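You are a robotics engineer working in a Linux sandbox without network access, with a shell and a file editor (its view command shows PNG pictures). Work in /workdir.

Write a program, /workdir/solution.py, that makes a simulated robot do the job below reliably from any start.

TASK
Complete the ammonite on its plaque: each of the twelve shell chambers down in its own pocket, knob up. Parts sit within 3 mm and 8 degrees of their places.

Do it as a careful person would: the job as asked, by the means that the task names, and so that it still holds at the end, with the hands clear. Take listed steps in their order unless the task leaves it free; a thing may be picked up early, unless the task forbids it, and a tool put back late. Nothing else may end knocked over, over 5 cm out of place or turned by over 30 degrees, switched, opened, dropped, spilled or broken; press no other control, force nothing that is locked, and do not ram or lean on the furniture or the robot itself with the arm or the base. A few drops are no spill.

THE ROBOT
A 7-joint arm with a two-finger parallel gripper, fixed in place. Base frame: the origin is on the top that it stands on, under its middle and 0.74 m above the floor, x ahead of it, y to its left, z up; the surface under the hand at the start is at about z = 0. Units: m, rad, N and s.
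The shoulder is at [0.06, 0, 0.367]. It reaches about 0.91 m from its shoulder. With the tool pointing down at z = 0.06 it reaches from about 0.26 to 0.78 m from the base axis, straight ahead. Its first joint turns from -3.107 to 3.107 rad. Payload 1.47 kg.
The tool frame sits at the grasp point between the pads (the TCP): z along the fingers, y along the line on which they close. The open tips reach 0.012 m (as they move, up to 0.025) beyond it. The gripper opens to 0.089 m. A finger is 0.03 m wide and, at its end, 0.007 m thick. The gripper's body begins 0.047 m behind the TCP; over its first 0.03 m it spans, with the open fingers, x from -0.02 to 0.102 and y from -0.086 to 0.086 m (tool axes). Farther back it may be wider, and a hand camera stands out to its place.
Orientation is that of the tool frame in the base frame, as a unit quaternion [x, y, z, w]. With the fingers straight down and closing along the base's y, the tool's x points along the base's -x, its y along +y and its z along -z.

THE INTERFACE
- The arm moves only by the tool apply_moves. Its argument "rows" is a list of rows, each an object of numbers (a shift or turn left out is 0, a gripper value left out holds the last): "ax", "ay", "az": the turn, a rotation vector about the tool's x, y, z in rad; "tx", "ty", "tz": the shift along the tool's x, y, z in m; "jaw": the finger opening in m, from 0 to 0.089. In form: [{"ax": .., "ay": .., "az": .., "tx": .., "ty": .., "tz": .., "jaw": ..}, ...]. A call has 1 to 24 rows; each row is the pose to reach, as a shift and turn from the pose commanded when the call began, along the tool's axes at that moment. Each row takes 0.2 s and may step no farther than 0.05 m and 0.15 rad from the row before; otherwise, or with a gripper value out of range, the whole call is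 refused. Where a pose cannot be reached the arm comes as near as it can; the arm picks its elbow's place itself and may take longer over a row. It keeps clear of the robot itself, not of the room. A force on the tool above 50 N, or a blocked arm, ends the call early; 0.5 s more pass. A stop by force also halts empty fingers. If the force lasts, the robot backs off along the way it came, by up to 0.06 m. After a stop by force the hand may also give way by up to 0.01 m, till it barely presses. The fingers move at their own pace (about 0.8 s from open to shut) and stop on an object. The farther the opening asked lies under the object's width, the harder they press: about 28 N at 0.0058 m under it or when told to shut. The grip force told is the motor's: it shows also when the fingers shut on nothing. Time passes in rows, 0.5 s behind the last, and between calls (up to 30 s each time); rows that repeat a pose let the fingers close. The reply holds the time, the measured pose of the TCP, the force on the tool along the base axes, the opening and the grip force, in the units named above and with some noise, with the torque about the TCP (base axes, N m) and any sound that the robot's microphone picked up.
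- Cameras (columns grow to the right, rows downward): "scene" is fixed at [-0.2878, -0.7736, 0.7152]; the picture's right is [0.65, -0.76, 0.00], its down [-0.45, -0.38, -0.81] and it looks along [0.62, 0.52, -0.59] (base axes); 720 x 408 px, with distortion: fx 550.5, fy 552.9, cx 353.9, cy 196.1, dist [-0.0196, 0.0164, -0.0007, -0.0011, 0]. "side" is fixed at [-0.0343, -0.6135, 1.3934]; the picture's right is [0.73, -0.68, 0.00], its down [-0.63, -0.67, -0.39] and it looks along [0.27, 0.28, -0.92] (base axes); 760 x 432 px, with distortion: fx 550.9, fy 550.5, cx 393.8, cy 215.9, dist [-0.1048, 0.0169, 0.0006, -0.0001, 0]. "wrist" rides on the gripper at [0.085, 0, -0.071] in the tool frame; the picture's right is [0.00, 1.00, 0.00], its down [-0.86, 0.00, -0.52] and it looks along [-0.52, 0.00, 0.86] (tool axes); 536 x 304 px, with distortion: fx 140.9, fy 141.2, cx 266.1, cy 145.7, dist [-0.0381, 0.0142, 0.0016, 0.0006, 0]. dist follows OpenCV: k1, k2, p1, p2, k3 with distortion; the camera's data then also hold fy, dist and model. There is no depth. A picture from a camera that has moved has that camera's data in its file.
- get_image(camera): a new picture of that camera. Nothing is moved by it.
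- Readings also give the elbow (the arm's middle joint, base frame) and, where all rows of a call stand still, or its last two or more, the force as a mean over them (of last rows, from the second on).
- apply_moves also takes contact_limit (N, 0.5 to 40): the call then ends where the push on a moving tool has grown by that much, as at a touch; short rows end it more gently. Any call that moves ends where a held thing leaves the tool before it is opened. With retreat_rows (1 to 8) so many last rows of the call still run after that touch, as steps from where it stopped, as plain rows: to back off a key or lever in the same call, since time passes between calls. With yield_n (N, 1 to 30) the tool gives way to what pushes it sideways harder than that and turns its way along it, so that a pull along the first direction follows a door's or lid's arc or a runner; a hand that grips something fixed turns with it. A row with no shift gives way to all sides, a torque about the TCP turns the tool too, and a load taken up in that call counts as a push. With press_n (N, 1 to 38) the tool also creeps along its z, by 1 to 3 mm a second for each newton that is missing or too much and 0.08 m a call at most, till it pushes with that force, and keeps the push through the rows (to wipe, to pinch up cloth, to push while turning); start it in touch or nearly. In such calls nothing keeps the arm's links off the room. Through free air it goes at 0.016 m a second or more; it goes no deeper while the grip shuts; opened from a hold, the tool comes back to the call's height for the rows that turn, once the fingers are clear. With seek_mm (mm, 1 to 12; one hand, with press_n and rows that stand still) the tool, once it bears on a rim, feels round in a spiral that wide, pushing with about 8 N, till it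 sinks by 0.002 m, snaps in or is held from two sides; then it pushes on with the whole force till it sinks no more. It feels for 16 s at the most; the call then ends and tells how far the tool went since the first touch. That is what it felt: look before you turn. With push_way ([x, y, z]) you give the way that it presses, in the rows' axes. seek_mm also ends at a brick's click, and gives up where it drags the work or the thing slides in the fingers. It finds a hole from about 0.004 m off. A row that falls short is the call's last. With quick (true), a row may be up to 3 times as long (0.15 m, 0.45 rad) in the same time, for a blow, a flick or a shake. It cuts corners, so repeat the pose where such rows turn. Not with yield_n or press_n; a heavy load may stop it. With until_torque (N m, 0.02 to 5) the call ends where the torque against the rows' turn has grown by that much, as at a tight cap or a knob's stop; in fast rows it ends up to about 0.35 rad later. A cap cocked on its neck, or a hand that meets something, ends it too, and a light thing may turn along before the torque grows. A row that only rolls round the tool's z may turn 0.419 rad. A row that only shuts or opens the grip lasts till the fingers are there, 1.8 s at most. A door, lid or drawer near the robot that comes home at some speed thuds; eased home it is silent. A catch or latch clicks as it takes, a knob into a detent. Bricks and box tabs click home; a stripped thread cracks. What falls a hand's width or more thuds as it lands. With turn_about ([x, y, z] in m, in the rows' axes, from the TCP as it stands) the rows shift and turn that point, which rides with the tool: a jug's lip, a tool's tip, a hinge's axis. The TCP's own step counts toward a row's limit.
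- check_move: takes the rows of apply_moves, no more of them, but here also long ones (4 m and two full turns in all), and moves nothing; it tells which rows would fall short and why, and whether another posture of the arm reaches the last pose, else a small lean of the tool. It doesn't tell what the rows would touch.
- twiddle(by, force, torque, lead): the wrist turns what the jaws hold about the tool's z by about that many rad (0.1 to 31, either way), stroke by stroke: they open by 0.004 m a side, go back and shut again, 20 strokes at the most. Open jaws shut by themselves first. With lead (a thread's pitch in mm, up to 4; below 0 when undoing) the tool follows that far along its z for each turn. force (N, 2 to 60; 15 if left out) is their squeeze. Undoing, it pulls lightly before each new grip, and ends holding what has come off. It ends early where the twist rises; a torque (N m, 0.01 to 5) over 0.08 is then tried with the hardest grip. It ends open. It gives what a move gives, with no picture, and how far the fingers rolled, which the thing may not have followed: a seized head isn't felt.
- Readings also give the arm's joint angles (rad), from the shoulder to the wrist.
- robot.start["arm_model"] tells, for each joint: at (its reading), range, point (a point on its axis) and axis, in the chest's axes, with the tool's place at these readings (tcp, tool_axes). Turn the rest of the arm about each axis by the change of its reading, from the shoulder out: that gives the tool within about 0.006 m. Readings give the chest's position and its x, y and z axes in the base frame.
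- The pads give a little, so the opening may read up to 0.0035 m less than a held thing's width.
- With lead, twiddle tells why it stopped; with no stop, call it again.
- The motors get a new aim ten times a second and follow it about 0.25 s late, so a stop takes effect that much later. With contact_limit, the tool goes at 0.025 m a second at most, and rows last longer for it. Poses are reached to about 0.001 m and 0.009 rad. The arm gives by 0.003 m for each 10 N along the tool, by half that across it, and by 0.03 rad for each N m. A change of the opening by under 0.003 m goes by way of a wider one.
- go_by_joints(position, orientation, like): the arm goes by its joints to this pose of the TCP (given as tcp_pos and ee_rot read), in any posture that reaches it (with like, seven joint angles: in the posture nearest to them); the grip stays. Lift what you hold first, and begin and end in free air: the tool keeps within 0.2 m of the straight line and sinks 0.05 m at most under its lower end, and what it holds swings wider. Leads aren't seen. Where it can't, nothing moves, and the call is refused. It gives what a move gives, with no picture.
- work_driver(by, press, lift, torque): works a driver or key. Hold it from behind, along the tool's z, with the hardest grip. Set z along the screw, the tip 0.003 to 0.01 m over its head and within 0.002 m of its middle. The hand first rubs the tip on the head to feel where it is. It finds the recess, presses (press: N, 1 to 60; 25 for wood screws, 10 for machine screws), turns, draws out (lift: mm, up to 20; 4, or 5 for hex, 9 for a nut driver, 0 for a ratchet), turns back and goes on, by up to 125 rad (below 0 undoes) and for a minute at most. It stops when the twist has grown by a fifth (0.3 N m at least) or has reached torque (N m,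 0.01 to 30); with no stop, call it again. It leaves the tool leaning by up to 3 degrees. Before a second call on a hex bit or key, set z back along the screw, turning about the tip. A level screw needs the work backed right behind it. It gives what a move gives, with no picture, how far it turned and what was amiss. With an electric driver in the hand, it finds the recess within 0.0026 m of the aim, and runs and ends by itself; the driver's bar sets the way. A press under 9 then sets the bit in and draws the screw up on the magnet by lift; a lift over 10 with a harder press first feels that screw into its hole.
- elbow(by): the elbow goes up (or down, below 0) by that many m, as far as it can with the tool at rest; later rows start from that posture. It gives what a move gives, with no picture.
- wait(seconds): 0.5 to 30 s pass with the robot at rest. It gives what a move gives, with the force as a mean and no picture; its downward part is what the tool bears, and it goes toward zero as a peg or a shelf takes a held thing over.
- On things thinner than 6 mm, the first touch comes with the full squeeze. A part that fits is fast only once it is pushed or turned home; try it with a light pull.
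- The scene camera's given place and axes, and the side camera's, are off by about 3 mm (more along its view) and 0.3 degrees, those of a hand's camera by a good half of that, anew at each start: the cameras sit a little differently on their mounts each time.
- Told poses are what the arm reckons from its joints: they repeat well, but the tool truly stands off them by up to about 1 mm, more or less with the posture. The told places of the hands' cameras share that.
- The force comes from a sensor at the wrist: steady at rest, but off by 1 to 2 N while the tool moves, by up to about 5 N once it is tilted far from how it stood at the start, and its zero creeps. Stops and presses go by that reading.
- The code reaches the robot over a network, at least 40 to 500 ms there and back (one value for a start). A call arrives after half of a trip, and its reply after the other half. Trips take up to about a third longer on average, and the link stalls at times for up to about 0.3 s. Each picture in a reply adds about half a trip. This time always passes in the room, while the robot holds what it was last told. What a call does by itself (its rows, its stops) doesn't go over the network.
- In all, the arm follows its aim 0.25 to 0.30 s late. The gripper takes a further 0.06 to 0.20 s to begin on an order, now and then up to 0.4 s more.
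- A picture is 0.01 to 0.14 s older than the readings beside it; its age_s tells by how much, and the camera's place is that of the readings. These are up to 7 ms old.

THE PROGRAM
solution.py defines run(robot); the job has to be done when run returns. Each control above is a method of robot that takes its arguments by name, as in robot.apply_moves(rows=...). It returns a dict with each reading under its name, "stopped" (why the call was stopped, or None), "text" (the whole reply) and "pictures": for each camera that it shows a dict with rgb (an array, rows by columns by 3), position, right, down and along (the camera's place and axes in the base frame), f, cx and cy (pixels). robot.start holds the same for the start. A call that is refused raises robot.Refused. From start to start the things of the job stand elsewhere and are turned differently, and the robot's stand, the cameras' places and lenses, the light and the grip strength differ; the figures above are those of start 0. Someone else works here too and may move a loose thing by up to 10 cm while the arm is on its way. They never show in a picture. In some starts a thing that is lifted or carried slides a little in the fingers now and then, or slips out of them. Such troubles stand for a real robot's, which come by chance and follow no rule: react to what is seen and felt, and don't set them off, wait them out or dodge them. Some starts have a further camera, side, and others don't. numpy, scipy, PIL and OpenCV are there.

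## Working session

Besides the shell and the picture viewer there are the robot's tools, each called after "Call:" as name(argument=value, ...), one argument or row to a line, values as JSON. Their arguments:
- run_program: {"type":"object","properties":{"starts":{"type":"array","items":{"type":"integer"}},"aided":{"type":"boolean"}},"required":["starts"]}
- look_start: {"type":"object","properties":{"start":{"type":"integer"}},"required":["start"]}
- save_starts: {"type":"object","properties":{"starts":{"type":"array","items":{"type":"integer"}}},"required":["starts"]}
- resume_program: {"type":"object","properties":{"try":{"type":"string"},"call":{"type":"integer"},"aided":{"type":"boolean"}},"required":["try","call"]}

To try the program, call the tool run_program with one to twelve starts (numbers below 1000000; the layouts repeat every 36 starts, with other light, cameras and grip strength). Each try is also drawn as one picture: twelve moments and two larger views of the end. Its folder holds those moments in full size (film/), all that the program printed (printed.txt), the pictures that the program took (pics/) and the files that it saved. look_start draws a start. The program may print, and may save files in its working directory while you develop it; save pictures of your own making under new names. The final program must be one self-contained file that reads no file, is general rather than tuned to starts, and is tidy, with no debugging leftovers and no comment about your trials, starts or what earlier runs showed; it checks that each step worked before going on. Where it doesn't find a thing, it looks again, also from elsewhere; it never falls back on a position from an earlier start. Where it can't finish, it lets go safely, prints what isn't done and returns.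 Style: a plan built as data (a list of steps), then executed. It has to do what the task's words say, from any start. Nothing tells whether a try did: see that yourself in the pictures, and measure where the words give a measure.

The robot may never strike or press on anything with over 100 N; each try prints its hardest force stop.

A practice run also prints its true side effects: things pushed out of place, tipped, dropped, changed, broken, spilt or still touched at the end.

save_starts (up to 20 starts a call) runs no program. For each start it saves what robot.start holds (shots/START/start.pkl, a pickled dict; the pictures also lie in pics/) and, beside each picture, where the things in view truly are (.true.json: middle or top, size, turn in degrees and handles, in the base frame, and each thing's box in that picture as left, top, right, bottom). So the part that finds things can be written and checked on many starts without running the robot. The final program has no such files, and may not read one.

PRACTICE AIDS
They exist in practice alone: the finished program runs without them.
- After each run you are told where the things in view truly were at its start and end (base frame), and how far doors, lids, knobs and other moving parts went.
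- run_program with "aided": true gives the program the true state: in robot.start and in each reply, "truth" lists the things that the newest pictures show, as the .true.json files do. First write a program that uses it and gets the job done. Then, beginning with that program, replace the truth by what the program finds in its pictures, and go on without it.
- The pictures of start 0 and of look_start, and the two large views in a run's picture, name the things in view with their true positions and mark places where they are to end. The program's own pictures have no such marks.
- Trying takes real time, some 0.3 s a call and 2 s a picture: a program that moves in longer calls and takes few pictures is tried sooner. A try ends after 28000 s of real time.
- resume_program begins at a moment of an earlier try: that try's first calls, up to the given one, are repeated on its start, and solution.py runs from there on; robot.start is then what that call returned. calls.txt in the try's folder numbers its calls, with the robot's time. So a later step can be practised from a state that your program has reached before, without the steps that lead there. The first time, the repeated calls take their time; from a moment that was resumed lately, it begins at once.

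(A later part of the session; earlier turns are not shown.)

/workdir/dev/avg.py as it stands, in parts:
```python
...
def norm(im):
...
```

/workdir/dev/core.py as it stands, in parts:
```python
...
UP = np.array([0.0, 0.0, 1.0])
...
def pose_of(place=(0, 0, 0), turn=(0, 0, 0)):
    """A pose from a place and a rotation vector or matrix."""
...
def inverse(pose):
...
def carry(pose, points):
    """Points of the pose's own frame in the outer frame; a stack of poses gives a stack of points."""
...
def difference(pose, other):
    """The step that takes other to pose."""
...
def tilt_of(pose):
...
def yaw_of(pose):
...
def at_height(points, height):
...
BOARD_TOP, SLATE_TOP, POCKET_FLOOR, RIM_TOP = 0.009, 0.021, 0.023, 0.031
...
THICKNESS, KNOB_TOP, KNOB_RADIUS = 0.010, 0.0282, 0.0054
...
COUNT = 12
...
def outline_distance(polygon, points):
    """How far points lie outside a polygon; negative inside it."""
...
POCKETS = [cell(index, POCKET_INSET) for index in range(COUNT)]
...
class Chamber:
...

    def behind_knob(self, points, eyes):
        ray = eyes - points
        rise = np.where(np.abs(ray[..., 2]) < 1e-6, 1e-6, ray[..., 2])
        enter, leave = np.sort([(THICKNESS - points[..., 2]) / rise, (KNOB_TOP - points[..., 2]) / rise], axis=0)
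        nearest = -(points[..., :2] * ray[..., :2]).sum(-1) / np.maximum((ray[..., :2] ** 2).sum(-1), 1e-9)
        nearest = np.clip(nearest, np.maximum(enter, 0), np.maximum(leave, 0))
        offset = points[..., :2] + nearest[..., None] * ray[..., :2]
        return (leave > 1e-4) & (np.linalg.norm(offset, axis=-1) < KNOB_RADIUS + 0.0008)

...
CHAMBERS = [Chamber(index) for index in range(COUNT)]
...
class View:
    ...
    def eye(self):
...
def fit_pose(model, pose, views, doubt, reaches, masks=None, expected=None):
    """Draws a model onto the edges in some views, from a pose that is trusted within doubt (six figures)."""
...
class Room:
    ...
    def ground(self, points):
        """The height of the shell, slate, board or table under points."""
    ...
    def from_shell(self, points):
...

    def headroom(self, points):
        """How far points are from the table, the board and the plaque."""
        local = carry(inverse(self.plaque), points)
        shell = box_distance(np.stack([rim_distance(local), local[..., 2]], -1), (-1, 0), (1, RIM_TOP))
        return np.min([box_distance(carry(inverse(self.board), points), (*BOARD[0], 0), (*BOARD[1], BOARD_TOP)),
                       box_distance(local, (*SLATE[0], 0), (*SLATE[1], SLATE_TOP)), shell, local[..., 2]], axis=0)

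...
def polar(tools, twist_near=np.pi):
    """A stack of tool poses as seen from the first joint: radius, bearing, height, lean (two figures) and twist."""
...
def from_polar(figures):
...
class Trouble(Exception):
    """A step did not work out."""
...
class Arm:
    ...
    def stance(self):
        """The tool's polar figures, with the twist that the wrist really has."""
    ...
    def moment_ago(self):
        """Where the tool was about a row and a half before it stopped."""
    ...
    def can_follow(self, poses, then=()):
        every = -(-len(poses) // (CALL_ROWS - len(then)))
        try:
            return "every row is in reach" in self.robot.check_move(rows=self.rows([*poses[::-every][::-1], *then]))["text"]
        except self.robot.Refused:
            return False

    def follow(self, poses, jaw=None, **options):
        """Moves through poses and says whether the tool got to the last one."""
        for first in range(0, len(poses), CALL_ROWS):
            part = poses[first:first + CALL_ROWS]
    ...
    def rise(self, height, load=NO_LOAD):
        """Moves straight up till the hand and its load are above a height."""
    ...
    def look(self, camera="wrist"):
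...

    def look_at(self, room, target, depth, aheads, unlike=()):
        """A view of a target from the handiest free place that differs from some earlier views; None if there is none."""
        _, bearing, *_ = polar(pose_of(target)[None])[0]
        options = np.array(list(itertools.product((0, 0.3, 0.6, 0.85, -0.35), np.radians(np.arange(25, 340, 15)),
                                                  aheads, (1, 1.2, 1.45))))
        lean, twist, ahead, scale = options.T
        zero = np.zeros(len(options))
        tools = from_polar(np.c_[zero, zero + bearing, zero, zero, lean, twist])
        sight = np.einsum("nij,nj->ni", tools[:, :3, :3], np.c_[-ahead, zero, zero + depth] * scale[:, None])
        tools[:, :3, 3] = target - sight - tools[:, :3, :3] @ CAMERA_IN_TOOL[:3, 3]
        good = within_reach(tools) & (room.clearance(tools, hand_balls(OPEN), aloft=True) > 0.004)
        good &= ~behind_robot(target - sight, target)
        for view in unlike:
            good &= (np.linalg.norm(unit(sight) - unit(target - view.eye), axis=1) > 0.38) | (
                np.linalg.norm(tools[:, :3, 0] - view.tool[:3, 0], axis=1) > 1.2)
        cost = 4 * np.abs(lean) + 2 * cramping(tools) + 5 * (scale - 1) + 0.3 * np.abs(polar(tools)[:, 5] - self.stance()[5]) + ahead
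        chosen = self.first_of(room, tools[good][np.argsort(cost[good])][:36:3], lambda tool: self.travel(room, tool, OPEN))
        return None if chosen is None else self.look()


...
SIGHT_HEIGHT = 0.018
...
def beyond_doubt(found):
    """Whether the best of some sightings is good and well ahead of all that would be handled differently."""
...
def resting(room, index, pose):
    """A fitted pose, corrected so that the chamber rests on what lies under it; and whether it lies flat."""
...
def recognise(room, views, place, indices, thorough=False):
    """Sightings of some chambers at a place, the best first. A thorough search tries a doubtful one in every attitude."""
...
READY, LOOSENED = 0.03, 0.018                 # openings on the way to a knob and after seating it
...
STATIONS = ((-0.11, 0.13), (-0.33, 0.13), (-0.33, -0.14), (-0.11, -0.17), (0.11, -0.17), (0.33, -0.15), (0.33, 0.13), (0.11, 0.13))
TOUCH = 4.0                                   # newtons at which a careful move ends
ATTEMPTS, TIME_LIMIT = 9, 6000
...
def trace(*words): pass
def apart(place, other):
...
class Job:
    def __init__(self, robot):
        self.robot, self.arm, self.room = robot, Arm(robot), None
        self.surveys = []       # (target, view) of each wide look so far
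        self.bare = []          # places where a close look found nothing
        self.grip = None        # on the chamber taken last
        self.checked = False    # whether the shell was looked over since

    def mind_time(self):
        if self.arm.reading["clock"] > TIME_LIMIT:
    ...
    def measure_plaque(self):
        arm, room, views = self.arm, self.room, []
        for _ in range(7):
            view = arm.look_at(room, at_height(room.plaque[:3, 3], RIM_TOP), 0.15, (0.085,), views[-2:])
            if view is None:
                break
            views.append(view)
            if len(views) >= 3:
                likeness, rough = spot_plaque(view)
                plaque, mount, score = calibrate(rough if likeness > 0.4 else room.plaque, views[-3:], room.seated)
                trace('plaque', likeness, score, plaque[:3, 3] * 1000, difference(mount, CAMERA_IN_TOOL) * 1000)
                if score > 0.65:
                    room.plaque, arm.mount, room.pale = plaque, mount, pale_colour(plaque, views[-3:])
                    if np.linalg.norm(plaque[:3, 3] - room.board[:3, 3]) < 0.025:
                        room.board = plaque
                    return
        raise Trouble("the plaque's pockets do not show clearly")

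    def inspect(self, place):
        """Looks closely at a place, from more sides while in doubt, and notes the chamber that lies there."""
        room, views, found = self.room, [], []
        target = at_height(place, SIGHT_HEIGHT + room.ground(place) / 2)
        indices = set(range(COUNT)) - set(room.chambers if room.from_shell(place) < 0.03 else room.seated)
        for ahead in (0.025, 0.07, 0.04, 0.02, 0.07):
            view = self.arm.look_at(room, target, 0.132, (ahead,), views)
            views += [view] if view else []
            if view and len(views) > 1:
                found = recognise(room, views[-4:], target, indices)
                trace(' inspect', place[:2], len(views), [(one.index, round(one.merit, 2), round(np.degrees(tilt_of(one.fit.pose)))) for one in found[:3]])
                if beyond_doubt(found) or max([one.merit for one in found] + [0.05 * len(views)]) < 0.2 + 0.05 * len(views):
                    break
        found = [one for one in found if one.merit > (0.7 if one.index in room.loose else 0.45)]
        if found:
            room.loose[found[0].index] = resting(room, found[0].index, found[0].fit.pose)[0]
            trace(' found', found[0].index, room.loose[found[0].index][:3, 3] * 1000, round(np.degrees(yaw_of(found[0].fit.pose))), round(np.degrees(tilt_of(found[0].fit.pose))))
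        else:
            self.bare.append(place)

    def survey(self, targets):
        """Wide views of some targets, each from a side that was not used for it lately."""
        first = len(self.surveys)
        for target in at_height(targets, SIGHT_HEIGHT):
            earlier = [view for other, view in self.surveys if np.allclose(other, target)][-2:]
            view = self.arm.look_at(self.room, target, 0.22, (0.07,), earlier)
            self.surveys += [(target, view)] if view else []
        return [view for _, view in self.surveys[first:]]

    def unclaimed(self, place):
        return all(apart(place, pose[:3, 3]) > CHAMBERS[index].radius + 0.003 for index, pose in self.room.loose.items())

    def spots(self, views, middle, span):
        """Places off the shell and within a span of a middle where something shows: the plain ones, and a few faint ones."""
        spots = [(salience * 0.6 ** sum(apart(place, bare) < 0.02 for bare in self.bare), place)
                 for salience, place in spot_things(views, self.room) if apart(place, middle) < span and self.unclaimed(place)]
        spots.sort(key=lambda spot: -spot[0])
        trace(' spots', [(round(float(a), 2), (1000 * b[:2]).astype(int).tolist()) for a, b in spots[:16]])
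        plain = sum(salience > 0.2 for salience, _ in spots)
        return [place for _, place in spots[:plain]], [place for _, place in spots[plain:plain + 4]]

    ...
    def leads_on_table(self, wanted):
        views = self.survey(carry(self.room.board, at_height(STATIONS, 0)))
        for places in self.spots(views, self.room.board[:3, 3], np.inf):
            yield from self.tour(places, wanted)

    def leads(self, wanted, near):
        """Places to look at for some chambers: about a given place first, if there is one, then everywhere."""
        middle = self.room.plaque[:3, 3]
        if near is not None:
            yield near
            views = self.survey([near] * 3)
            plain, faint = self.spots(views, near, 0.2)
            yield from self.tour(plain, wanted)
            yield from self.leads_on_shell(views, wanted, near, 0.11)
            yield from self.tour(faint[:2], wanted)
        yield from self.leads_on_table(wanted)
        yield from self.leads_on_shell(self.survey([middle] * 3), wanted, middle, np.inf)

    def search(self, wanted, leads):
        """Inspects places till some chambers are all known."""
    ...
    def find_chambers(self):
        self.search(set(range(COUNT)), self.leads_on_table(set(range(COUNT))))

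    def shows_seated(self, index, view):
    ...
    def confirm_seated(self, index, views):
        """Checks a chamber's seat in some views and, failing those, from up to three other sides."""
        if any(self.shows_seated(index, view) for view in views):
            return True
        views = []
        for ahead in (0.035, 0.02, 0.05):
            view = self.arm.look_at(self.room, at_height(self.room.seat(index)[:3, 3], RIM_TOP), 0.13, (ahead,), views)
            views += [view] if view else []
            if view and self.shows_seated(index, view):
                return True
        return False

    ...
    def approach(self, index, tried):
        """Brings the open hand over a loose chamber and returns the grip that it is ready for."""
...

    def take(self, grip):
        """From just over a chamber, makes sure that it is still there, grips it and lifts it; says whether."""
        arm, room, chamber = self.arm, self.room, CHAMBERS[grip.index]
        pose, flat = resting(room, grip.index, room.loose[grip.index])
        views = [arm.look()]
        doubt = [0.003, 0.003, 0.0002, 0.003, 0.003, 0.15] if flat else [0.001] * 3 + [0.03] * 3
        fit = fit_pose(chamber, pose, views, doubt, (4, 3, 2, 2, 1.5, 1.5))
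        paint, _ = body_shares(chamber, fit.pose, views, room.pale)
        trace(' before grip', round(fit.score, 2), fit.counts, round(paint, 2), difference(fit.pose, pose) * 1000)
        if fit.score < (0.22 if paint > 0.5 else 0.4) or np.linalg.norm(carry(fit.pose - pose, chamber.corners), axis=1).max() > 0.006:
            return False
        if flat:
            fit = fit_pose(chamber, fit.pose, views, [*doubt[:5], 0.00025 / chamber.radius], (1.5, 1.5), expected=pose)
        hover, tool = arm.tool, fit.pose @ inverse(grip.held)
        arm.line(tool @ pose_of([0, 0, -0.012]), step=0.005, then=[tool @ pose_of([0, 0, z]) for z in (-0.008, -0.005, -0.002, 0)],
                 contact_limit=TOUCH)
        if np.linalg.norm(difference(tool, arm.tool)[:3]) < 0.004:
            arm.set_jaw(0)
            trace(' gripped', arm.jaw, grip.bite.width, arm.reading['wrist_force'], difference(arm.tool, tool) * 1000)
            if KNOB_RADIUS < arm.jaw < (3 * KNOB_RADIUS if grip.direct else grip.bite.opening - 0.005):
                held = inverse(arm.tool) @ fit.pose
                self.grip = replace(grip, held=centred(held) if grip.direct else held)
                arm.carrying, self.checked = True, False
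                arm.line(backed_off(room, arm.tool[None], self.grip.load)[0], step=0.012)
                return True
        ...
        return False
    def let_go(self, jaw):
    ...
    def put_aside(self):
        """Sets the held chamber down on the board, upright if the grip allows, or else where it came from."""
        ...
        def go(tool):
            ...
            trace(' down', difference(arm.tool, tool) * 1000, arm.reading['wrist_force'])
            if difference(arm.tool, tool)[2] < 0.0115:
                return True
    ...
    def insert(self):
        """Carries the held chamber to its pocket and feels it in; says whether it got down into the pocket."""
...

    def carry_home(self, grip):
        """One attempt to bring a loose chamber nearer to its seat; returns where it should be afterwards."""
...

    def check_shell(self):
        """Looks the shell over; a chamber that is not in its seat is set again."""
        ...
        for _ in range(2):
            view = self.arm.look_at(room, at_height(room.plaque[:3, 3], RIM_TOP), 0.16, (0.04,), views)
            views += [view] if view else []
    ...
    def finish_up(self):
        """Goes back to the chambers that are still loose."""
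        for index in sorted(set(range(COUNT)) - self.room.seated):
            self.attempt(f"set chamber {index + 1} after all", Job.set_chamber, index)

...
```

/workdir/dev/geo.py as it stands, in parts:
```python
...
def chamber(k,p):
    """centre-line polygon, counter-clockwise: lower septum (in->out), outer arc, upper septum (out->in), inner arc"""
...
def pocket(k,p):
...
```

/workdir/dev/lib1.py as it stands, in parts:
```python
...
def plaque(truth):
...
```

```bash
cd /workdir; cat src/c_view.py src/d_plaque.py
```

```text
# ---------------------------------------------------------------- pictures

FINGER_HALF_WIDTH, FINGER_THICKNESS = 0.015, 0.007
CAMERA_IN_TOOL = pose_of([0.085, 0, -0.071], Rotation.from_euler("xyz", [-31.13, 0, 90], degrees=True).as_matrix())
DARK = 0.002                                  # light below this level is mostly grain
COLOUR_AXES = np.array([[1, 1, 1], [1.5, 0, -1.5], [-1.2, 2.4, -1.2]], np.float32).T / 3 ** 0.5


def tip_reach(jaw):
    """How far the fingertips reach beyond the TCP at an opening."""
    return np.sqrt(0.055 ** 2 - (jaw / 2 - 0.009) ** 2) - 0.030


def disc(size):
    return cv2.getStructuringElement(cv2.MORPH_ELLIPSE, (size, size))


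def camera_pose(picture):
    axes = np.array([picture["right"], picture["down"], picture["along"]], float).T
    return pose_of(picture["position"], Rotation.from_matrix(axes).as_matrix())


class View:
    """A picture with its camera. A hand camera's view also knows the tool's pose and opening."""

    def __init__(self, picture, tool=None, jaw=None, mount=CAMERA_IN_TOOL):
        self.focal = np.array([picture["f"], picture.get("fy", picture["f"])])
        self.centre = np.array([picture["cx"], picture["cy"]])
        self.bend = np.array(picture.get("dist", np.zeros(5)), float)
        self.light = cv2.GaussianBlur((np.asarray(picture["rgb"], np.float32) / 255) ** 2.2, (0, 0), 0.5)
        self.size = np.array(self.light.shape[1::-1])
        self.tool, self.jaw, self.masks = tool, jaw, {}
        self.known = np.zeros(self.light.shape[:2], np.uint8)       # marks edges that are accounted for
        self.pose = camera_pose(picture) if tool is None else tool @ mount
        level = np.log(self.light + DARK) @ COLOUR_AXES
        ripple = np.linalg.norm(cv2.GaussianBlur(level, (0, 0), 0.6) - cv2.GaussianBlur(level, (0, 0), 1.2), axis=-1)
        shade = cv2.GaussianBlur(level[..., 0], (0, 0), 2)
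        bands = np.array_split(np.argsort(shade, axis=None)[::4], 10)
        self.shades = [shade.flat[band].mean() for band in bands]
        self.grains = np.maximum.accumulate([np.percentile(ripple.flat[band], 35) for band in bands[::-1]])[::-1]

    def grain(self, shade):
        """The picture's grain, as a step in level, where it is of a given shade."""
        return np.interp(shade, self.shades, self.grains) + 0.005

    def slopes(self, light):
        """The products xx, yy and xy of the sharp slopes in some of this view's light, in units of its grain."""
        level = cv2.GaussianBlur(np.log(light + DARK), (0, 0), 0.6) @ COLOUR_AXES
        dy, dx = np.gradient(level - cv2.GaussianBlur(level, (0, 0), 3), axis=(0, 1))
        return np.float32([(dx * dx).sum(-1), (dy * dy).sum(-1), (dx * dy).sum(-1)] / self.grain(level[..., 0]) ** 2)

    @property
    def eye(self):
        return self.pose[:3, 3]

    def from_tool(self):
        """The same view, in the tool's frame."""
        other = copy.copy(self)
        other.tool, other.pose = np.eye(4), inverse(self.tool) @ self.pose
        return other

    def pixels(self, local):
        """Where points of the camera's frame fall in the picture; far outside it for those out of view."""
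        depth = np.maximum(local[..., 2], 1e-3)
        x, y = local[..., 0] / depth, local[..., 1] / depth
        square = np.minimum(x * x + y * y, 1.5 * ((self.size / 2 / self.focal) ** 2).sum())
        k1, k2, p1, p2, k3 = self.bend
        gain = 1 + square * (k1 + square * (k2 + square * k3))
        bent = np.stack([x * gain + 2 * p1 * x * y + p2 * (square + 2 * x * x),
                         y * gain + p1 * (square + 2 * y * y) + 2 * p2 * x * y], -1)
        return np.where(local[..., 2:] > 0.01, np.clip(bent * self.focal + self.centre, -9999, 9999), -9999)

    def project(self, points):
        return self.pixels((points - self.eye) @ self.pose[:3, :3])

    def sample(self, pixels, image=None, blend=cv2.INTER_LINEAR):
        """The values of an image of this view (the light, by default) at a grid of pixels."""
        image = self.light if image is None else image
        return cv2.remap(image, pixels.astype(np.float32), None, blend, borderMode=cv2.BORDER_REPLICATE)

    def hand_outlines(self):
        """The convex outlines in the picture of the fingers, their links and the gripper's body."""
        tip, inner = tip_reach(self.jaw), self.jaw / 2
        boxes = [[(-0.025, 0.025), (-0.055, 0.055), (-0.047, -0.06)]]
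        for side in (1, -1):
            boxes.append([(-0.015, 0.015), (side * inner, side * (inner + FINGER_THICKNESS)), (tip, tip - 0.014)])
            boxes.append([(-0.015, 0.015), (side * inner, side * (inner + 0.012)), (tip - 0.014, tip - 0.04)])
            boxes.append([(-0.015, 0.015), (side * inner, side * (inner + 0.045)), (tip - 0.04, -0.07)])
        return [cv2.convexHull(self.project(carry(self.tool, list(itertools.product(*box)))).astype(np.float32))
                for box in boxes]

    def free(self, margin=2):
        """A mask of the pixels that are off the picture's border and off the hand."""
        if margin not in self.masks:
            mask = np.zeros(self.light.shape[:2], np.uint8)
            mask[1:-1, 1:-1] = 1
            for outline in [] if self.tool is None else self.hand_outlines():
                cv2.fillConvexPoly(mask, np.round(outline * 8).astype(np.int32), 0, shift=3)
            self.masks[margin] = cv2.erode(mask, disc(2 * margin + 1))
        return self.masks[margin]

    def shows(self, pixels, mask):
        column, row = np.moveaxis(np.clip(np.round(pixels), 0, self.size - 1).astype(int), -1, 0)
        return mask[row, column] > 0

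    def overlooks(self, place):
        """Whether most of a place's surroundings are in sight, and not at a glancing angle."""
        around = place + 0.02 * heading(np.arange(6) * np.pi / 3)
        return unit(self.eye - place)[2] > 0.45 and self.shows(self.project(around), self.free()).mean() > 0.6


def floor_grid(frame, half, cell_size, height):
    """Points of a level grid about a frame's origin; rows run along its y and columns along its x."""
    x, y = (np.arange(-round(h / cell_size), round(h / cell_size) + 1) * cell_size for h in half)
    return carry(frame, at_height(np.stack(np.meshgrid(x, y), -1), height))


# ---------------------------------------------------------------- fitting models to edges

@dataclass
class Edges:
    """What a view shows along a model's edges, one entry for each point in sight."""
    points: np.ndarray      # base frame
    slopes: np.ndarray      # pixels across the edge for each metre that the point moves
    misses: np.ndarray      # pixels from the model's edge to the one in the picture
    weights: np.ndarray     # 0 where no edge shows, up to 1 for a plain one

    def rows(self, origin):
        """How the misses depend on a step of the model about an origin."""
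        return np.c_[self.slopes, np.cross(self.points - origin, self.slopes)]

    def agreement(self, tolerance=1.0):
        return self.weights * np.exp(-0.5 * (self.misses / tolerance) ** 2)


def find_edges(view, mask, model, pose, reach):
    """Looks across each edge of a model, up to reach pixels to either side, for a step in colour."""
    (points,), (tangents,), (seen,) = model.edges(carry(inverse(pose), [view.eye]))
    points, tangents = carry(pose, points), tangents @ pose[:3, :3].T
    seen = seen & view.shows(view.project(points), mask)
    points, tangents = points[seen], tangents[seen]
    if not len(points):
        return Edges(points, points, np.zeros(0), np.zeros(0))
    pixels = view.project(points)
    motion = (view.project(points[:, None] + 1e-5 * np.eye(3)) - pixels[:, None]) / 1e-5
    along = unit(np.einsum("nk,nkp->np", tangents, motion))
    across = along[:, ::-1] * [-1, 1]
    offsets = np.arange(-round(2 * reach) - 7, round(2 * reach) + 8) / 2
    line = pixels[:, None] + offsets[:, None] * across[:, None]
    profile = sum(view.sample(line + shift * along[:, None], blend=cv2.INTER_CUBIC) for shift in (-1.2, 0, 1.2)) / 3
    profile = np.maximum(profile, 0) + DARK

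    # A soft shadow is a broad slope, so only what is steeper than its surroundings counts.
    level = np.log(profile)
    step = level[:, 7:-5] - level[:, 5:-7]
    sharp = (step - (level[:, 12:] - level[:, :-12]) / 6) @ COLOUR_AXES
    if isinstance(model, Shell):
        strength = np.maximum(-sharp[..., 0], 0)
    else:
        strength = np.minimum(np.linalg.norm(sharp, axis=-1), np.linalg.norm(step @ COLOUR_AXES, axis=-1))
    offsets = offsets[6:-6]
    peaks = (strength[:, 1:-1] >= strength[:, :-2]) & (strength[:, 1:-1] >= strength[:, 2:])
    peaks &= view.shows(line[:, 7:-7], mask)
    appeal = peaks * np.minimum(strength[:, 1:-1], 0.5) * np.exp(-0.5 * (offsets[1:-1] / (0.7 * reach)) ** 2)
    best = appeal.argmax(1) + 1
    index = np.arange(len(points))

    # Blur acts on the light itself, so the edge lies where the light, not its logarithm, is steepest.
    window = profile[index[:, None], best[:, None] + 6 + np.arange(-4, 5)]
    rise = (window[:, 2:] - window[:, :-2]) / window.mean(1, keepdims=True)
    rise = (rise * unit(rise[:, 2:5].sum(1))[:, None]).sum(-1)
    summit = rise[:, 1:-1].argmax(1) + 1
    before, middle, after = (rise[index, summit + shift] for shift in (-1, 0, 1))
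    fraction = np.clip(0.5 * (after - before) / np.maximum(2 * middle - before - after, 1e-6), -0.5, 0.5)
    misses = offsets[best] + (summit - 3 + fraction) / 2
    grain = view.grain(np.log(window).mean(1) @ COLOUR_AXES[:, 0])
    weights = (appeal.max(1) > 0) * np.clip((strength[index, best] / grain - 3) / 4, 0, 1)
    weights *= np.where(view.shows(pixels + misses[:, None] * across, view.known), 0.4, 1)
    return Edges(points, np.einsum("nkp,np->nk", motion, across), misses, weights)


def normal_equations(rows, edges, reach):
    weights = edges.weights / (1 + (edges.misses / (0.3 * reach)) ** 2) ** 2 / (0.2 * reach) ** 2
    return (rows.T * weights) @ rows, rows.T @ (weights * edges.misses)


@dataclass
class Fit:
    pose: np.ndarray
    counts: list            # for each view, the number of edge points in sight
    score: float            # the share of those that the views bear out
    weakest: float          # that share for the direction of edges where it is least


def fit_pose(model, pose, views, doubt, reaches, masks=None, expected=None):
    """Draws a model onto the edges in some views, from a pose that is trusted within doubt (six figures)."""
    masks = masks or [view.free() for view in views]
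    expected = pose if expected is None else expected
    trust = np.diag(1 / np.square(doubt))
    for reach in reaches:
        stiffness, pull = trust.copy(), trust @ difference(expected, pose)
        found = [find_edges(view, mask, model, pose, reach) for view, mask in zip(views, masks)]
        for edges in found:
            matrix, vector = normal_equations(edges.rows(pose[:3, 3]), edges, reach)
            stiffness, pull = stiffness + matrix, pull + vector
        pose = nudged(pose, np.linalg.solve(stiffness, pull))
    agreement = np.concatenate([edges.agreement() for edges in found])
    facing = (unit(at_height(np.concatenate([edges.slopes for edges in found]), 0)) @ heading(np.arange(6) * np.pi / 6).T) ** 4
    return Fit(pose, [len(edges.points) for edges in found], agreement.sum() / max(len(agreement), 1),
               (agreement @ facing / np.maximum(facing.sum(0), 1)).min())


# ---------------------------------------------------------------- finding the plaque

def relief(level):
    """Keeps the detail of a level image of about a wall's width."""
    return cv2.GaussianBlur(level, (0, 0), 0.8) - cv2.GaussianBlur(level, (0, 0), 5)


def spot_plaque(view, cell_size=0.003):
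    """The best match of the shell's pattern anywhere on the table in a view: (likeness, pose)."""
    grid = floor_grid(pose_of([0.2, 0, 0]), (0.66, 0.8), cell_size, RIM_TOP)
    pixels = view.project(grid)
    level = np.log(view.sample(pixels, view.light[..., 0] + view.light[..., 1]) + 4 * DARK)
    seen = cv2.erode(view.shows(pixels, view.free()).astype(np.float32), np.ones((5, 5)))
    grain = np.random.default_rng(0).normal(0, 0.1, level.shape).astype(np.float32)
    detail = np.clip(relief(level), -0.5, 0.5) * seen + grain
    half = round(0.12 / cell_size)
    best = (-1, None)
    for yaw in np.radians(np.arange(0, 360, 4)):
        turn = pose_of(turn=yaw * UP)[:2, :2]
        pattern = np.zeros((4 * (2 * half + 1),) * 2, np.float32)
        for outlines, shade in (([RIM], 1.0), (POCKETS, 0.0), (INLAYS, 0.4)):
            corners = [np.round((outline @ turn.T / cell_size + half) * 4 + 1.5).astype(np.int32) for outline in outlines]
            cv2.fillPoly(pattern, corners, shade)
        pattern = relief(cv2.resize(pattern, None, fx=0.25, fy=0.25, interpolation=cv2.INTER_AREA))
        _, likeness, _, (column, row) = cv2.minMaxLoc(cv2.matchTemplate(detail, pattern, cv2.TM_CCOEFF_NORMED))
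        if likeness > best[0]:
            best = (likeness, pose_of(at_height(grid[row + half, column + half], 0), yaw * UP))
    return best


def calibrate(plaque, views, filled=()):
    """Fits the plaque and the hand camera's mount to views from several sides: (plaque, mount, score)."""
    shell, mount = Shell(filled), CAMERA_IN_TOOL
    trust = np.diag(1 / np.square([0.02, 0.02, 1e-5, 1e-5, 1e-5, 0.1] + [0.002] * 3 + [0.001] * 3))
    for reach in (6, 6, 4, 4, 3, 3, 2, 2, 1.5, 1.5):
        stiffness, pull = trust.copy(), trust @ np.r_[np.zeros(6), difference(CAMERA_IN_TOOL, mount)]
        agreement = []
        for view in views:
            view.pose = view.tool @ mount
            edges = find_edges(view, view.free(), shell, plaque, reach)
            rows = np.c_[edges.rows(plaque[:3, 3]), -edges.rows(view.eye) @ np.kron(np.eye(2), view.tool[:3, :3])]
            matrix, vector = normal_equations(rows, edges, reach)
            stiffness, pull = stiffness + matrix / 10, pull + vector / 10
            agreement.append(edges.agreement())
        step = np.linalg.solve(stiffness, pull)
        plaque, mount = nudged(plaque, step[:6]), nudged(mount, step[6:])
    for view in views:
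        view.pose, view.masks = view.tool @ mount, {}
    return plaque, mount, np.concatenate(agreement + [[0]]).mean()


def pale_colour(plaque, views):
    """The colour in which the plaque's broad pale end shows."""
    angles, shares = np.meshgrid(FIRST_SEPTUM + np.radians(np.arange(402, 432, 3)), np.linspace(0.2, 0.8, 5))
    points = carry(plaque, at_height(spiral(angles, shares), RIM_TOP))
    return np.median([view.sample(view.project(points)) for view in views], axis=(0, 1, 2))
```

```bash
cd /workdir; cat src/h_grips.py; cat dev/rec.py dev/x_drop.py; cat dev/tr.sh dev/ev.sh
```

```text
# ---------------------------------------------------------------- choosing how to hold a chamber

READY, LOOSENED = 0.03, 0.018                 # openings on the way to a knob and after seating it
SLANTS = np.radians([0, 15, -15, 30, -30, 45, 60, *range(75, 116, 5), *range(-115, -74, 5)])
LEANS = np.array([0, 0.27, 0.54, 0.7, 0.85, 1.08])      # how far the hand may lean to set a chamber down


def tool_turns(spins, slants):
    """Turns of a tool that points down, for all spins about the vertical and all slants that raise the camera's side."""
    return (Rotation.from_rotvec(np.outer(spins, UP)).as_matrix()[:, None] @ POINTING_DOWN
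            @ Rotation.from_rotvec(np.outer(slants, [0, 1, 0])).as_matrix()).reshape(-1, 3, 3)


@dataclass
class Bite:
    """A part of a chamber that the pads can close on, in the chamber's frame."""
    turns: np.ndarray       # a stack of turns that the tool may have
    middle: np.ndarray
    width: float
    opening: float
    bearing: np.ndarray     # points between the pads; fourteen of them make a full hold
    in_the_way: np.ndarray  # points that the fingertips have to stay short of
    cost: float


def bites(chamber):
    """The knob, the plate between its faces, and the plate from side to side."""
    spins = np.radians(np.arange(0, 360, 10))
    plate = floor_grid(np.eye(4), (chamber.radius,) * 2, 0.0025, THICKNESS).reshape(-1, 3)
    plate = plate[outline_distance(chamber.outline, plate) < 0]
    face = np.r_[plate, at_height(chamber.rim, THICKNESS), at_height(chamber.outline, THICKNESS)] + 0.0005 * UP
    yield Bite(tool_turns(spins, SLANTS), KNOB_MIDDLE, 2 * KNOB_RADIUS, READY,
               np.outer(np.arange(THICKNESS, KNOB_TOP, 0.001), UP), face, 0)
    rolls = Rotation.from_rotvec([[np.pi / 2, 0, 0], [-np.pi / 2, 0, 0]]).as_matrix()
    yield Bite((tool_turns(spins, [0])[:, None] @ rolls).reshape(-1, 3, 3), THICKNESS / 2 * UP, THICKNESS, THICKNESS + 0.012,
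               at_height(plate, THICKNESS / 2), at_height(KNOB_RADIUS * chamber.ring, THICKNESS), 1.0)
    for ends, cost in ((([0, 9], [4, 5]), 0.5), (([3], [6]), 0.5), (([1, 2], [7, 8]), 1.3)):
        one, other = (at_height(chamber.outline[corners].mean(0), THICKNESS / 2) for corners in ends)
        across = unit(other - one)
        extent = (chamber.outline - one[:2]) @ across[:2]
        middle = one + across * (extent.min() + extent.max()) / 2
        turns = tool_turns(np.arctan2(across[1], across[0]) + np.array([1, -1]) * np.pi / 2, np.radians(np.arange(0, 360, 10)))
        yield Bite(turns, middle, np.ptp(extent), min(np.ptp(extent) + 0.014, OPEN),
                   middle + np.outer(np.arange(-4.5, 5) * 0.001, UP), np.zeros((0, 3)), cost)


@dataclass
class Grip:
    index: int
    bite: Bite
    held: np.ndarray        # the chamber's pose in the tool's frame
    direct: bool            # whether the chamber can go straight into its pocket

    @property
    def load(self):
        """The held chamber as balls in the tool's frame, with room for it to slide."""
        corners = carry(self.held, CHAMBERS[self.index].corners)
        return np.c_[corners, np.full(len(corners), 0.004)]


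def backed_off(room, tools, balls):
    """A stack of tool poses, drawn back along the fingers till some balls clear all things."""
    lowest = (carry(tools, balls[:, :3])[..., 2] - balls[:, 3]).min(1)
    distance = np.maximum(room.top + 0.004 - lowest, 0.03) / -tools[:, 2, 2]
    return stack_of(tools[:, :3, 3] - distance[:, None] * tools[:, :3, 2], tools[:, :3, :3])


def awkwardness(tools, gaps):
    """A cost for tool poses with little room about them or with a joint near its end."""
    return 150 * np.maximum(0.006 - gaps, 0) + np.maximum(np.abs(polar(tools)[:, 5] - np.pi) - 2.2, 0) + 0.5 * cramping(tools) ** 2


def ways_to_bite(room, index, bite):
    """The ways to close on a part of a loose chamber: a stack of its poses in the tool's frame, and the cost of each."""
    pose, tip, hand = room.loose[index], tip_reach(bite.width), hand_balls(bite.opening)
    turns, offsets = bite.turns[bite.turns[:, :, 2] @ pose[2, :3] < -0.55], np.arange(-11, 12) * 0.002
    turns, offsets = np.repeat(turns, len(offsets), 0), np.tile(offsets, len(turns))

    # The fingers go in till they have a full hold, or nearly touch the rest of the chamber or the ground.
    depths = np.full(len(turns), 0.012)
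    for points, allowance in ((bite.bearing, 0.016), (bite.in_the_way, -0.0013)):
        points = (points - bite.middle) @ turns
        under = np.abs(points[..., 0] + offsets[:, None]) < FINGER_HALF_WIDTH + 0.0015
        depths = np.minimum(depths, np.where(under, points[..., 2] + allowance, 1).min(1, initial=1))
    tools = pose @ stack_of(bite.middle - np.einsum("nij,nj->ni", turns, np.c_[offsets, 0 * depths, tip - depths]), turns)
    fingers = np.r_[hand, hand_balls(bite.width)]
    lack = np.maximum(0.002 - room.headroom(carry(tools, fingers[fingers[:, 3] == 0, :3])).min(1), 0)
    tools[:, :3, 3] += (lack / tools[:, 2, 2])[:, None] * tools[:, :3, 2]

    helds = inverse(tools) @ pose
    points = carry(helds, bite.bearing)
    hold = ((np.abs(points[..., 0]) < FINGER_HALF_WIDTH - 0.0015) & (points[..., 2] < tip - 0.0015)).sum(1) / 14
    good = (hold > 0.4) & within_reach(tools)
    tools, helds, hold, offsets = (part[good] for part in (tools, helds, hold, offsets))
    hovers = backed_off(room, tools, hand)
    gap = np.min([room.clearance(poses, hand, but=index) for poses in (tools, (tools + hovers) / 2, hovers)], axis=0)
    lean = np.arccos(np.clip(-tools[:, 2, 2], -1, 1))
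    upright = (helds[:, 2, 2] < -0.9) & (bite.cost == 0)
    costs = (bite.cost + 2.1 * np.maximum(1 - hold, 0) + 1.5 * lean + awkwardness(tools, gap)
             + np.where(upright, 40 * np.abs(offsets - 0.008) + np.abs(helds[:, 0, 2]), 10 * np.abs(offsets)))
    good = (gap > 0.0005) & within_reach(hovers)
    return helds[good], costs[good]


def pocket_costs(room, index, helds):
    """What each way to hold a chamber by its knob costs at its pocket; infinite where it won't do."""
    tools = room.seat(index) @ inverse(helds)
    gaps = room.clearance(tools, hand_balls(LOOSENED), but=index)
    good = (gaps > 0.001) & within_reach(tools) & within_reach(raised(tools, 0.04)) & (helds[:, 2, 2] < -0.95)
    rims = carry(helds, at_height(CHAMBERS[index].rim, THICKNESS))
    shown = ((rims[..., 0] > FINGER_HALF_WIDTH) | (np.abs(rims[..., 1]) > 0.016)).mean(1)
    return np.where(good, awkwardness(tools, gaps) + 2 * (1 - shown), np.inf)


def righting(index, bite, helds):
    """For each way to hold a chamber and each lean towards upright: the tool's turn, and what setting it down so costs."""
    tilts = np.arccos(np.clip(-helds[:, 2, 2], -1, 1))[:, None]
    leans = np.minimum(tilts, LEANS)
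    axes = unit(np.cross(helds[:, :3, 2], -UP))[:, None]
    turns = POINTING_DOWN @ Rotation.from_rotvec((axes * leans[..., None]).reshape(-1, 3)).as_matrix().reshape(-1, len(LEANS), 3, 3)
    hand = hand_balls(bite.opening)
    lowest = np.einsum("nlk,nck->nlc", turns[:, :, 2], carry(helds, CHAMBERS[index].corners)).min(-1)
    drop = np.maximum(0.002 + lowest - (turns[:, :, 2] @ hand[:, :3].T - hand[:, 3]).min(-1), 0)
    costs = 0.7 * (tilts - leans) + 3 * np.clip(tilts - leans - 0.55, 0, 1) + 100 * drop
    return turns, np.where((drop < 0.007) & (tilts > np.r_[-1, LEANS[:-1]]), costs, np.inf)


def resting_places(room, grip):
    """Tool poses that set a held chamber down on a free part of the board, as upright as can be; the handiest first."""
    chamber, hand = CHAMBERS[grip.index], hand_balls(grip.bite.opening)
    spots = carry(room.board, at_height(list(itertools.product((-0.32, -0.26, -0.2, 0.2, 0.26, 0.32), np.linspace(-0.09, 0.11, 5))), 0))
    room_about = np.min([np.minimum(box_distance(carry(inverse(room.plaque), spots), *SLATE) - chamber.radius + 0.02, 0.05)] + [
        np.linalg.norm((spots - pose[:3, 3])[:, :2], axis=1) - CHAMBERS[other].radius - chamber.radius
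        for other, pose in room.loose.items() if other != grip.index], axis=0)
    radius = np.linalg.norm(spots - FIRST_AXIS, axis=1)
    (turns,), (costs,) = righting(grip.index, grip.bite, grip.held[None])
    options = itertools.product(np.flatnonzero((room_about > 0.008) & (radius > 0.26)), range(0, 360, 15), np.flatnonzero(costs < np.inf))
    spot, spin, lean = np.array(list(options), int).reshape(-1, 3).T
    tools = stack_of(spots[spot], Rotation.from_rotvec(np.outer(np.radians(spin), UP)).as_matrix() @ turns[lean])
    corners = carry(tools @ grip.held, chamber.corners)
    tools[:, :2, 3] -= corners[..., :2].mean(1) - spots[spot, :2]
    tools[:, 2, 3] += BOARD_TOP - corners[..., 2].min(1)
    gaps = room.clearance(raised(tools, 0.006), hand, but=grip.index)
    good = (gaps > 0.0005) & within_reach(tools) & within_reach(raised(tools, 0.05))
    costs = (2 * costs[lean] + awkwardness(tools, gaps) + 30 * (0.05 - room_about[spot]) + 3 * np.abs(radius[spot] - 0.42)
             + np.abs(polar(tools)[:, 3]))
    return tools[good][np.argsort(costs[good])]


def varied(poses, count):
    """The numbers of up to count poses of a stack, in its order, leaving out those much like an earlier one."""
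    numbers = []
    for number, pose in enumerate(poses):
        unlike = np.abs(poses[numbers] - pose).reshape(-1, 16).max(1, initial=0) > 0.22
        unlike |= np.linalg.norm(poses[numbers, :3, 3] - pose[:3, 3], axis=-1) > 0.08
        if unlike.all():
            numbers.append(number)
        if len(numbers) == count:
            break
    return numbers


def best_grips(room, index, twist, tried):
    """Grips on a loose chamber, the best first; those like one that was tried already rank lower."""
    pose, ranked = room.loose[index], []
    for bite in bites(CHAMBERS[index]):
        helds, costs = ways_to_bite(room, index, bite)
        costs = costs + 0.1 * np.abs(polar(pose @ inverse(helds))[:, 5] - twist)
        costs = costs + sum(0.7 * np.exp(-np.square(helds - grip.held).sum((1, 2))) for grip in tried)
        direct = pocket_costs(room, index, helds) + (0 if bite.cost == 0 and resting(room, index, pose)[1] else np.inf)
        costs = costs + np.where(direct < np.inf, direct, 8 + righting(index, bite, helds)[1].min(1))
        order = np.argsort(costs)[:np.isfinite(costs).sum()]
        ranked += [(costs[number], Grip(index, bite, helds[number], direct[number] < np.inf)) for number in order[varied(helds[order], 25)]]
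    return [grip for _, grip in sorted(ranked, key=lambda entry: entry[0])]


def centred(held):
    """A chamber's pose in the tool's frame, once the pads have brought its knob between them."""
    axis = held[:3, 2]
    turn = pose_of(turn=np.cross(axis, unit(axis * [1, 0, 1])))[:3, :3] @ held[:3, :3]
    return pose_of(carry(held, KNOB_MIDDLE) * [1, 0, 1] - turn @ KNOB_MIDDLE, turn)


import pickle as _pickle, traceback as _tb, time as _time
np.set_printoptions(linewidth=200, suppress=True, precision=2)
class _Rec:
    def __init__(s, r):
        s._r = r; s.start = r.start; s.Refused = r.Refused; s.log = [('start', {}, r.start)]; s.truth = r.start.get('truth')
    def __getattr__(s, name):
        def call(**kw):
            try: out = getattr(s._r, name)(**kw)
            except s.Refused as e:
                s.log.append((name, kw, str(e))); print('REFUSED', name, e); raise
            s.log.append((name, kw, out))
            if out.get('truth'): s.truth = out['truth']
            if name == 'check_move' and 'every row is in reach' not in out['text']: trace('  check:', out['text'][:150].replace('\n', ' '))
            if name != 'check_move' and out.get('stopped') and 'as much as was asked' not in out['stopped']: trace('  STOPPED:', out['stopped'], out['wrist_force'], out['gripper_width'])
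            return out
        return call
_run = run
TIME_LIMIT = 1300
_attempt = Job.attempt
def _guarded(self, *a):
    try: _attempt(self, *a)
    except Exception:
        print(_tb.format_exc()[-900:]); trace('EXC', _tb.format_exc()[-300:].replace('\n', ' | '))
        if self.arm.carrying: self.let_go(READY)
Job.attempt = _guarded
_T = []
def trace(*w): _T.append('[%d] ' % (len(_R.log) - 1) + ' '.join(map(str, w)).replace('np.float64', ''))
def run(robot):
    global _R
    _R = r = _Rec(robot); t = _time.process_time()
    try: _run(r)
    except Exception: print(_tb.format_exc())
    finally:
        trace('calls', len(r.log), 'clock', [x[2]['clock'] for x in r.log if isinstance(x[2], dict) and 'clock' in x[2]][-1], 'cpu %.0f' % (_time.process_time() - t))
        open('trace.txt', 'w').write('\n'.join(_T) + '\n')
        _pickle.dump(r.log, open('log.pkl', 'wb'))


_insert = Job.insert
_state = {}
def _dropping(self):
    arm, room, grip = self.arm, self.room, self.grip
    if not _state:
        rng = _state['rng'] = np.random.default_rng(int(self.robot.start['pictures']['scene']['rgb'].sum()))
        _state['drops'] = set(rng.choice(12, DROPS, replace=False).tolist())
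    rng = _state['rng']
    if grip.index in _state['drops']:
        _state['drops'].remove(grip.index)
        local = np.r_[rng.uniform(-0.07, 0.09, 2), 0] if rng.random() < 0.7 else np.r_[rng.uniform(-0.3, 0.3), rng.uniform(-0.1, 0.15), 0]
        figures = polar((room.seat(grip.index) @ inverse(grip.held))[None])[0]
        figures[:2] = polar(pose_of(carry(room.plaque, local))[None])[0, :2]
        figures[2] = rng.uniform(0.095, 0.13); figures[5] = rng.uniform(2, 4)
        if rng.random() < 0.5: figures[2] += 0.03; figures[3:5] = rng.uniform(-0.6, 0.6, 2)
        if figures[0] > 0.28 and arm.route(room, figures, load=grip.load):
            trace('FORCED', grip.index, local)
            arm.set_jaw(0.05); arm.trail = arm.tool[None, :3, 3] + np.r_[rng.normal(0, 0.01, 2), 0]
            raise Slipped('forced')
    return _insert(self)
Job.insert = _dropping
DROPS = 3
#!/bin/bash
# condensed trace: tr.sh run from to
awk -v a=${2:-0} -v b=${3:-99999} '{n=substr($1,2,length($1)-2)+0; if(n>=a&&n<=b) print}' /workdir/runs/$1/trace.txt | grep -v "check:" | sed 's/  */ /g; s/\[ /[/g; s/ \]/]/g; s/(\([0-9.-]*\))/\1/g' | cut -c1-${W:-130}
#!/bin/bash
# events only
W=${W:-110} /workdir/dev/tr.sh $1 ${2:-0} ${3:-99999} | grep -E "SLIP|FORCED|STOPPED|TROUBLE|EXC|reset|calls" 
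```

```bash
cd /workdir; cp -r src src_bak_$(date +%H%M); cat > /tmp/ed.py <<'EOF'
import re
def sub(path, old, new):
    s = open(path).read()
    assert s.count(old) == 1, (path, old[:60], s.count(old))
    open(path, 'w').write(s.replace(old, new))
E, J = 'src/e_room.py', 'src/i_job.py'
sub(E, '''    def look_at(self, room, target, depth, aheads, unlike=()):
        """A view of a target from the handiest free place that differs from some earlier views; None if there is none."""
        _, bearing, *_ = polar(pose_of(target)[None])[0]
        options = np.array(list(itertools.product((0, 0.3, 0.6, 0.85, -0.35), np.radians(np.arange(25, 340, 15)),
                                                  aheads, (1, 1.2, 1.45))))
        lean, twist, ahead, scale = options.T
        zero = np.zeros(len(options))
        tools = from_polar(np.c_[zero, zero + bearing, zero, zero, lean, twist])
        sight = np.einsum("nij,nj->ni", tools[:, :3, :3], np.c_[-ahead, zero, zero + depth] * scale[:, None])
''', '''    def look_at(self, room, target, sight, unlike=()):
        """A view of a target from the handiest free place that differs from some earlier views; None if there is none.

        The sight tells how far the camera is to stand ahead of the target, to either side of it, and above it.
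        """
        _, bearing, *_ = polar(pose_of(target)[None])[0]
        ahead, beside, above = sight
        options = itertools.product((0, 0.3, 0.6, 0.85, -0.35), np.radians(np.arange(25, 340, 15)), {beside, -beside}, (1, 1.2, 1.45))
        lean, twist, beside, scale = np.array(list(options)).T
        zero = np.zeros(len(lean))
        tools = from_polar(np.c_[zero, zero + bearing, zero, zero, lean, twist])
        sight = np.einsum("nij,nj->ni", tools[:, :3, :3], np.c_[zero - ahead, beside, zero + above] * scale[:, None])
''')
sub(E, "0.3 * np.abs(polar(tools)[:, 5] - self.stance()[5]) + ahead\n", "0.3 * np.abs(polar(tools)[:, 5] - self.stance()[5])\n")
sub(E, '''    def headroom(self, points):''', '''    def blocking(self, index):
        """The other loose chambers that lie on a chamber's pocket."""
        return [other for other, pose in self.loose.items() if other != index
                and outline_distance(POCKETS[index], carry(inverse(self.plaque) @ pose, CHAMBERS[other].skin)).min() < 0]

    def headroom(self, points):''')

sub(J, "at_height(room.plaque[:3, 3], RIM_TOP), 0.15, (0.085,), views[-2:])", "at_height(room.plaque[:3, 3], RIM_TOP), (0.085, 0, 0.15), views[-2:])")
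sub(J, "RIM_TOP), 0.13, (ahead,), views)", "RIM_TOP), (ahead, 0, 0.13), views)")
sub(J, "RIM_TOP), 0.16, (0.04,), views)", "RIM_TOP), (0.04, 0, 0.16), views)")
sub(J, '''TOUCH = 4.0 ''', '''# Sights for the hand's camera; those from the side keep the hand's shadow and the lamp's glare off the target.
CLOSE_SIGHTS = ((0.03, 0.09, 0.125), (0.03, 0.09, 0.125), (0.07, 0, 0.132), (0.02, 0.09, 0.125), (0.03, 0, 0.132))
WIDE_SIGHT, WIDE_SIDE_SIGHT = (0.07, 0, 0.22), (0.05, 0.12, 0.19)
TOUCH = 4.0 ''')
s = open(J).read()
a, b = s.index("    def inspect(self, place):"), s.index("    def unclaimed(self, place):")
s = s[:a] + '''    def inspect(self, place):
        """Looks closely at a place, from more sides while in doubt, and notes the chambers that lie there."""
        room, views, found = self.room, [], []
        target, on_shell = at_height(place, SIGHT_HEIGHT + room.ground(place) / 2), room.from_shell(place) < 0.03
        indices = set(range(COUNT)) - set(room.chambers if on_shell else room.seated)
        patience = 2 + on_shell + self.times_bare(place)
        for sight in CLOSE_SIGHTS:
            view = self.arm.look_at(room, target, sight, views)
            views += [view] if view else []
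            if view and len(views) > 1:
                found = recognise(room, views, target, indices, thorough=True)
                trace(' inspect', place[:2], len(views), [(one.index, round(one.merit, 2), round(np.degrees(tilt_of(one.fit.pose)))) for one in found[:3]])
                if beyond_doubt(found) or (len(views) >= patience and all(one.merit < 0.2 + 0.05 * len(views) for one in found)):
                    break
        found = [one for one in found if one.merit > (0.7 if one.index in room.loose else 0.45)]
        if not found:
            self.bare.append(place)
        while found:
            room.loose[found[0].index] = resting(room, found[0].index, found[0].fit.pose)[0]
            trace(' found', found[0].index, room.loose[found[0].index][:3, 3] * 1000, round(np.degrees(yaw_of(found[0].fit.pose))), round(np.degrees(tilt_of(found[0].fit.pose))))
            others = {one.index for one in found if one.merit > 0.55} - set(room.loose)
            found = [one for one in recognise(room, views, target, others) if one.merit > 0.6] if others else []

    def survey(self, targets, sight):
        """Wide views of some targets, each from a side that was not used for it lately."""
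        first = len(self.surveys)
        for target in at_height(targets, SIGHT_HEIGHT):
            earlier = [view for other, view in self.surveys if np.allclose(other, target)][-2:]
            view = self.arm.look_at(self.room, target, sight, earlier)
            self.surveys += [(target, view)] if view else []
        return [view for _, view in self.surveys[first:]]

    def times_bare(self, place):
        return sum(apart(place, bare) < 0.02 for bare in self.bare)

''' + s[b:]
open(J, 'w').write(s)
sub(J, "salience * 0.6 ** sum(apart(place, bare) < 0.02 for bare in self.bare), place)", "salience * 0.6 ** self.times_bare(place), place)")
sub(J, "at_height(STATIONS, 0)))\n", "at_height(STATIONS, 0)), WIDE_SIGHT)\n")
sub(J, "self.survey([near] * 3)", "self.survey([near] * 3, WIDE_SIDE_SIGHT)")
sub(J, "self.survey([middle] * 3)", "self.survey([middle] * 3, WIDE_SIDE_SIGHT)")
sub(J, '''        self.search(set(range(COUNT)), self.leads_on_table(set(range(COUNT))))
''', '''        wanted = set(range(COUNT))
        self.search(wanted, itertools.chain(self.leads_on_table(wanted), self.leads_on_table(wanted)))
''')
sub(J, '''    def take(self, grip):
        """From just over a chamber, makes sure that it is still there, grips it and lifts it; says whether."""
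''', '''    def take(self, grip, certain):
        """From just over a chamber, makes sure that it is still there, unless that is certain, and lifts it; says whether."""
''')
sub(J, '''            return False
        if flat:
            fit = fit_pose(chamber, fit.pose, views, [*doubt[:5], 0.00025 / chamber.radius], (1.5, 1.5), expected=pose)
        hover, tool = arm.tool, fit.pose @ inverse(grip.held)
''', '''            if not certain:
                return False
        elif flat:
            pose = fit_pose(chamber, fit.pose, views, [*doubt[:5], 0.00025 / chamber.radius], (1.5, 1.5), expected=pose).pose
        else:
            pose = fit.pose
        hover, tool = arm.tool, pose @ inverse(grip.held)
''')
sub(J, "np.linalg.norm(carry(fit.pose - pose, chamber.corners), axis=1).max() > 0.006:", "chamber.shift(fit.pose, pose) > 0.006:")
sub(J, "held = inverse(arm.tool) @ fit.pose", "held = inverse(arm.tool) @ pose")
sub('src/b_shapes.py', '''    def behind_knob(self, points, eyes):''', '''    def shift(self, pose, other):
        """How far its corners move, at the most, between two poses."""
        return np.linalg.norm(carry(pose - other, self.corners), axis=1).max()

    def behind_knob(self, points, eyes):''')
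sub(J, '''        arm, room, grip = self.arm, self.room, self.grip

        def go(tool):''', '''        arm, room, grip = self.arm, self.room, self.grip
        tolerances = itertools.count(0.007, 0.002)

        def go(tool):''')
sub(J, "difference(arm.tool, tool)[2] < 0.0115:", "difference(arm.tool, tool)[2] < next(tolerances):")
s = open(J).read()
a, b = s.index("    def carry_home(self, grip):"), s.index("    def check_shell(self):")
s = s[:a] + '''    def carry_home(self, grip, certain):
        """One attempt to bring a loose chamber nearer to its seat; returns where it should be afterwards."""
        arm, room, seat = self.arm, self.room, self.room.seat(grip.index)[:3, 3]
        try:
            if self.take(grip, certain):
                if grip.direct and self.insert():
                    self.let_go(LOOSENED)
                    return seat
                self.put_aside()
                if grip.direct:
                    self.effort += 2
                    self.measure_plaque()
                    if len(room.chambers) < COUNT:
                        self.inspect(seat)
            return carry(room.loose[grip.index], THICKNESS * UP)
        except Slipped:
            place = arm.moment_ago() + arm.tool[:3, :3] @ self.grip.held[:3, 3]
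            trace('SLIPPED', arm.tool[:3, 3] * 1000, place * 1000)
            arm.rise(room.top + 0.03)
            return place

    def set_chamber(self, index, near=None):
        """Works on a chamber till it is seen to be in its seat."""
        arm, room, tried, before = self.arm, self.room, [], np.eye(4)
        self.effort = 0
        while True:
            self.mind_time()
            if index not in room.loose:
                self.search({index}, self.leads({index}, near))
                if apart(room.loose[index][:3, 3], room.seat(index)[:3, 3]) < 0.003 and self.confirm_seated(index, []):
                    break
            if self.effort >= ATTEMPTS:
                raise Trouble("it would not go in")
            if room.blocking(index) and room.from_shell(room.loose[index][:3, 3]) > 0.04:
                raise Trouble("another chamber lies on its pocket")
            self.effort += 1
            pose = room.loose[index]
            tried.append(self.approach(index, tried))
            near = self.carry_home(tried[-1], certain=CHAMBERS[index].shift(pose, before) < 0.003)
            before = pose
            del room.loose[index]
            if apart(near, room.seat(index)[:3, 3]) < 0.01 and self.confirm_seated(index, [arm.look()]):
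                break
            if apart(near, pose[:3, 3]) < 0.012 and len(tried) % 4 == 0:
                self.bare.append(near)
                near = None
        room.loose.pop(index, None)
        room.seated.add(index)

''' + s[b:]
open(J, 'w').write(s)
sub(J, '''        self.checked = False    # whether the shell was looked over since
''', '''        self.checked = False    # whether the shell was looked over since
        self.effort = 0         # spent on the chamber in hand, in attempts
''')
sub(J, '''        """Goes back to the chambers that are still loose."""
        for index in sorted(set(range(COUNT)) - self.room.seated):
''', '''        """Goes back to the chambers that are still loose, last to those whose pocket is blocked."""
        for index in sorted(set(range(COUNT)) - self.room.seated, key=self.room.blocking):
''')
EOF
python /tmp/ed.py && dev/mk.sh && timeout 60 python dev/lint.py dev/core.py | head -40; git -C /workdir status 2>/dev/null | head -1; ls runs | tail -12
```

```text
undefined {}
unused ['run', 'words']
long [(1075, 143), (1237, 136), (1243, 138), (1279, 140), (1537, 141), (1541, 138)]
011_start61
011_start64
012_start39
012_start40
012_start42
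012_start44
012_start46
012_start54
012_start59
012_start61
012_start64
012_start71
```

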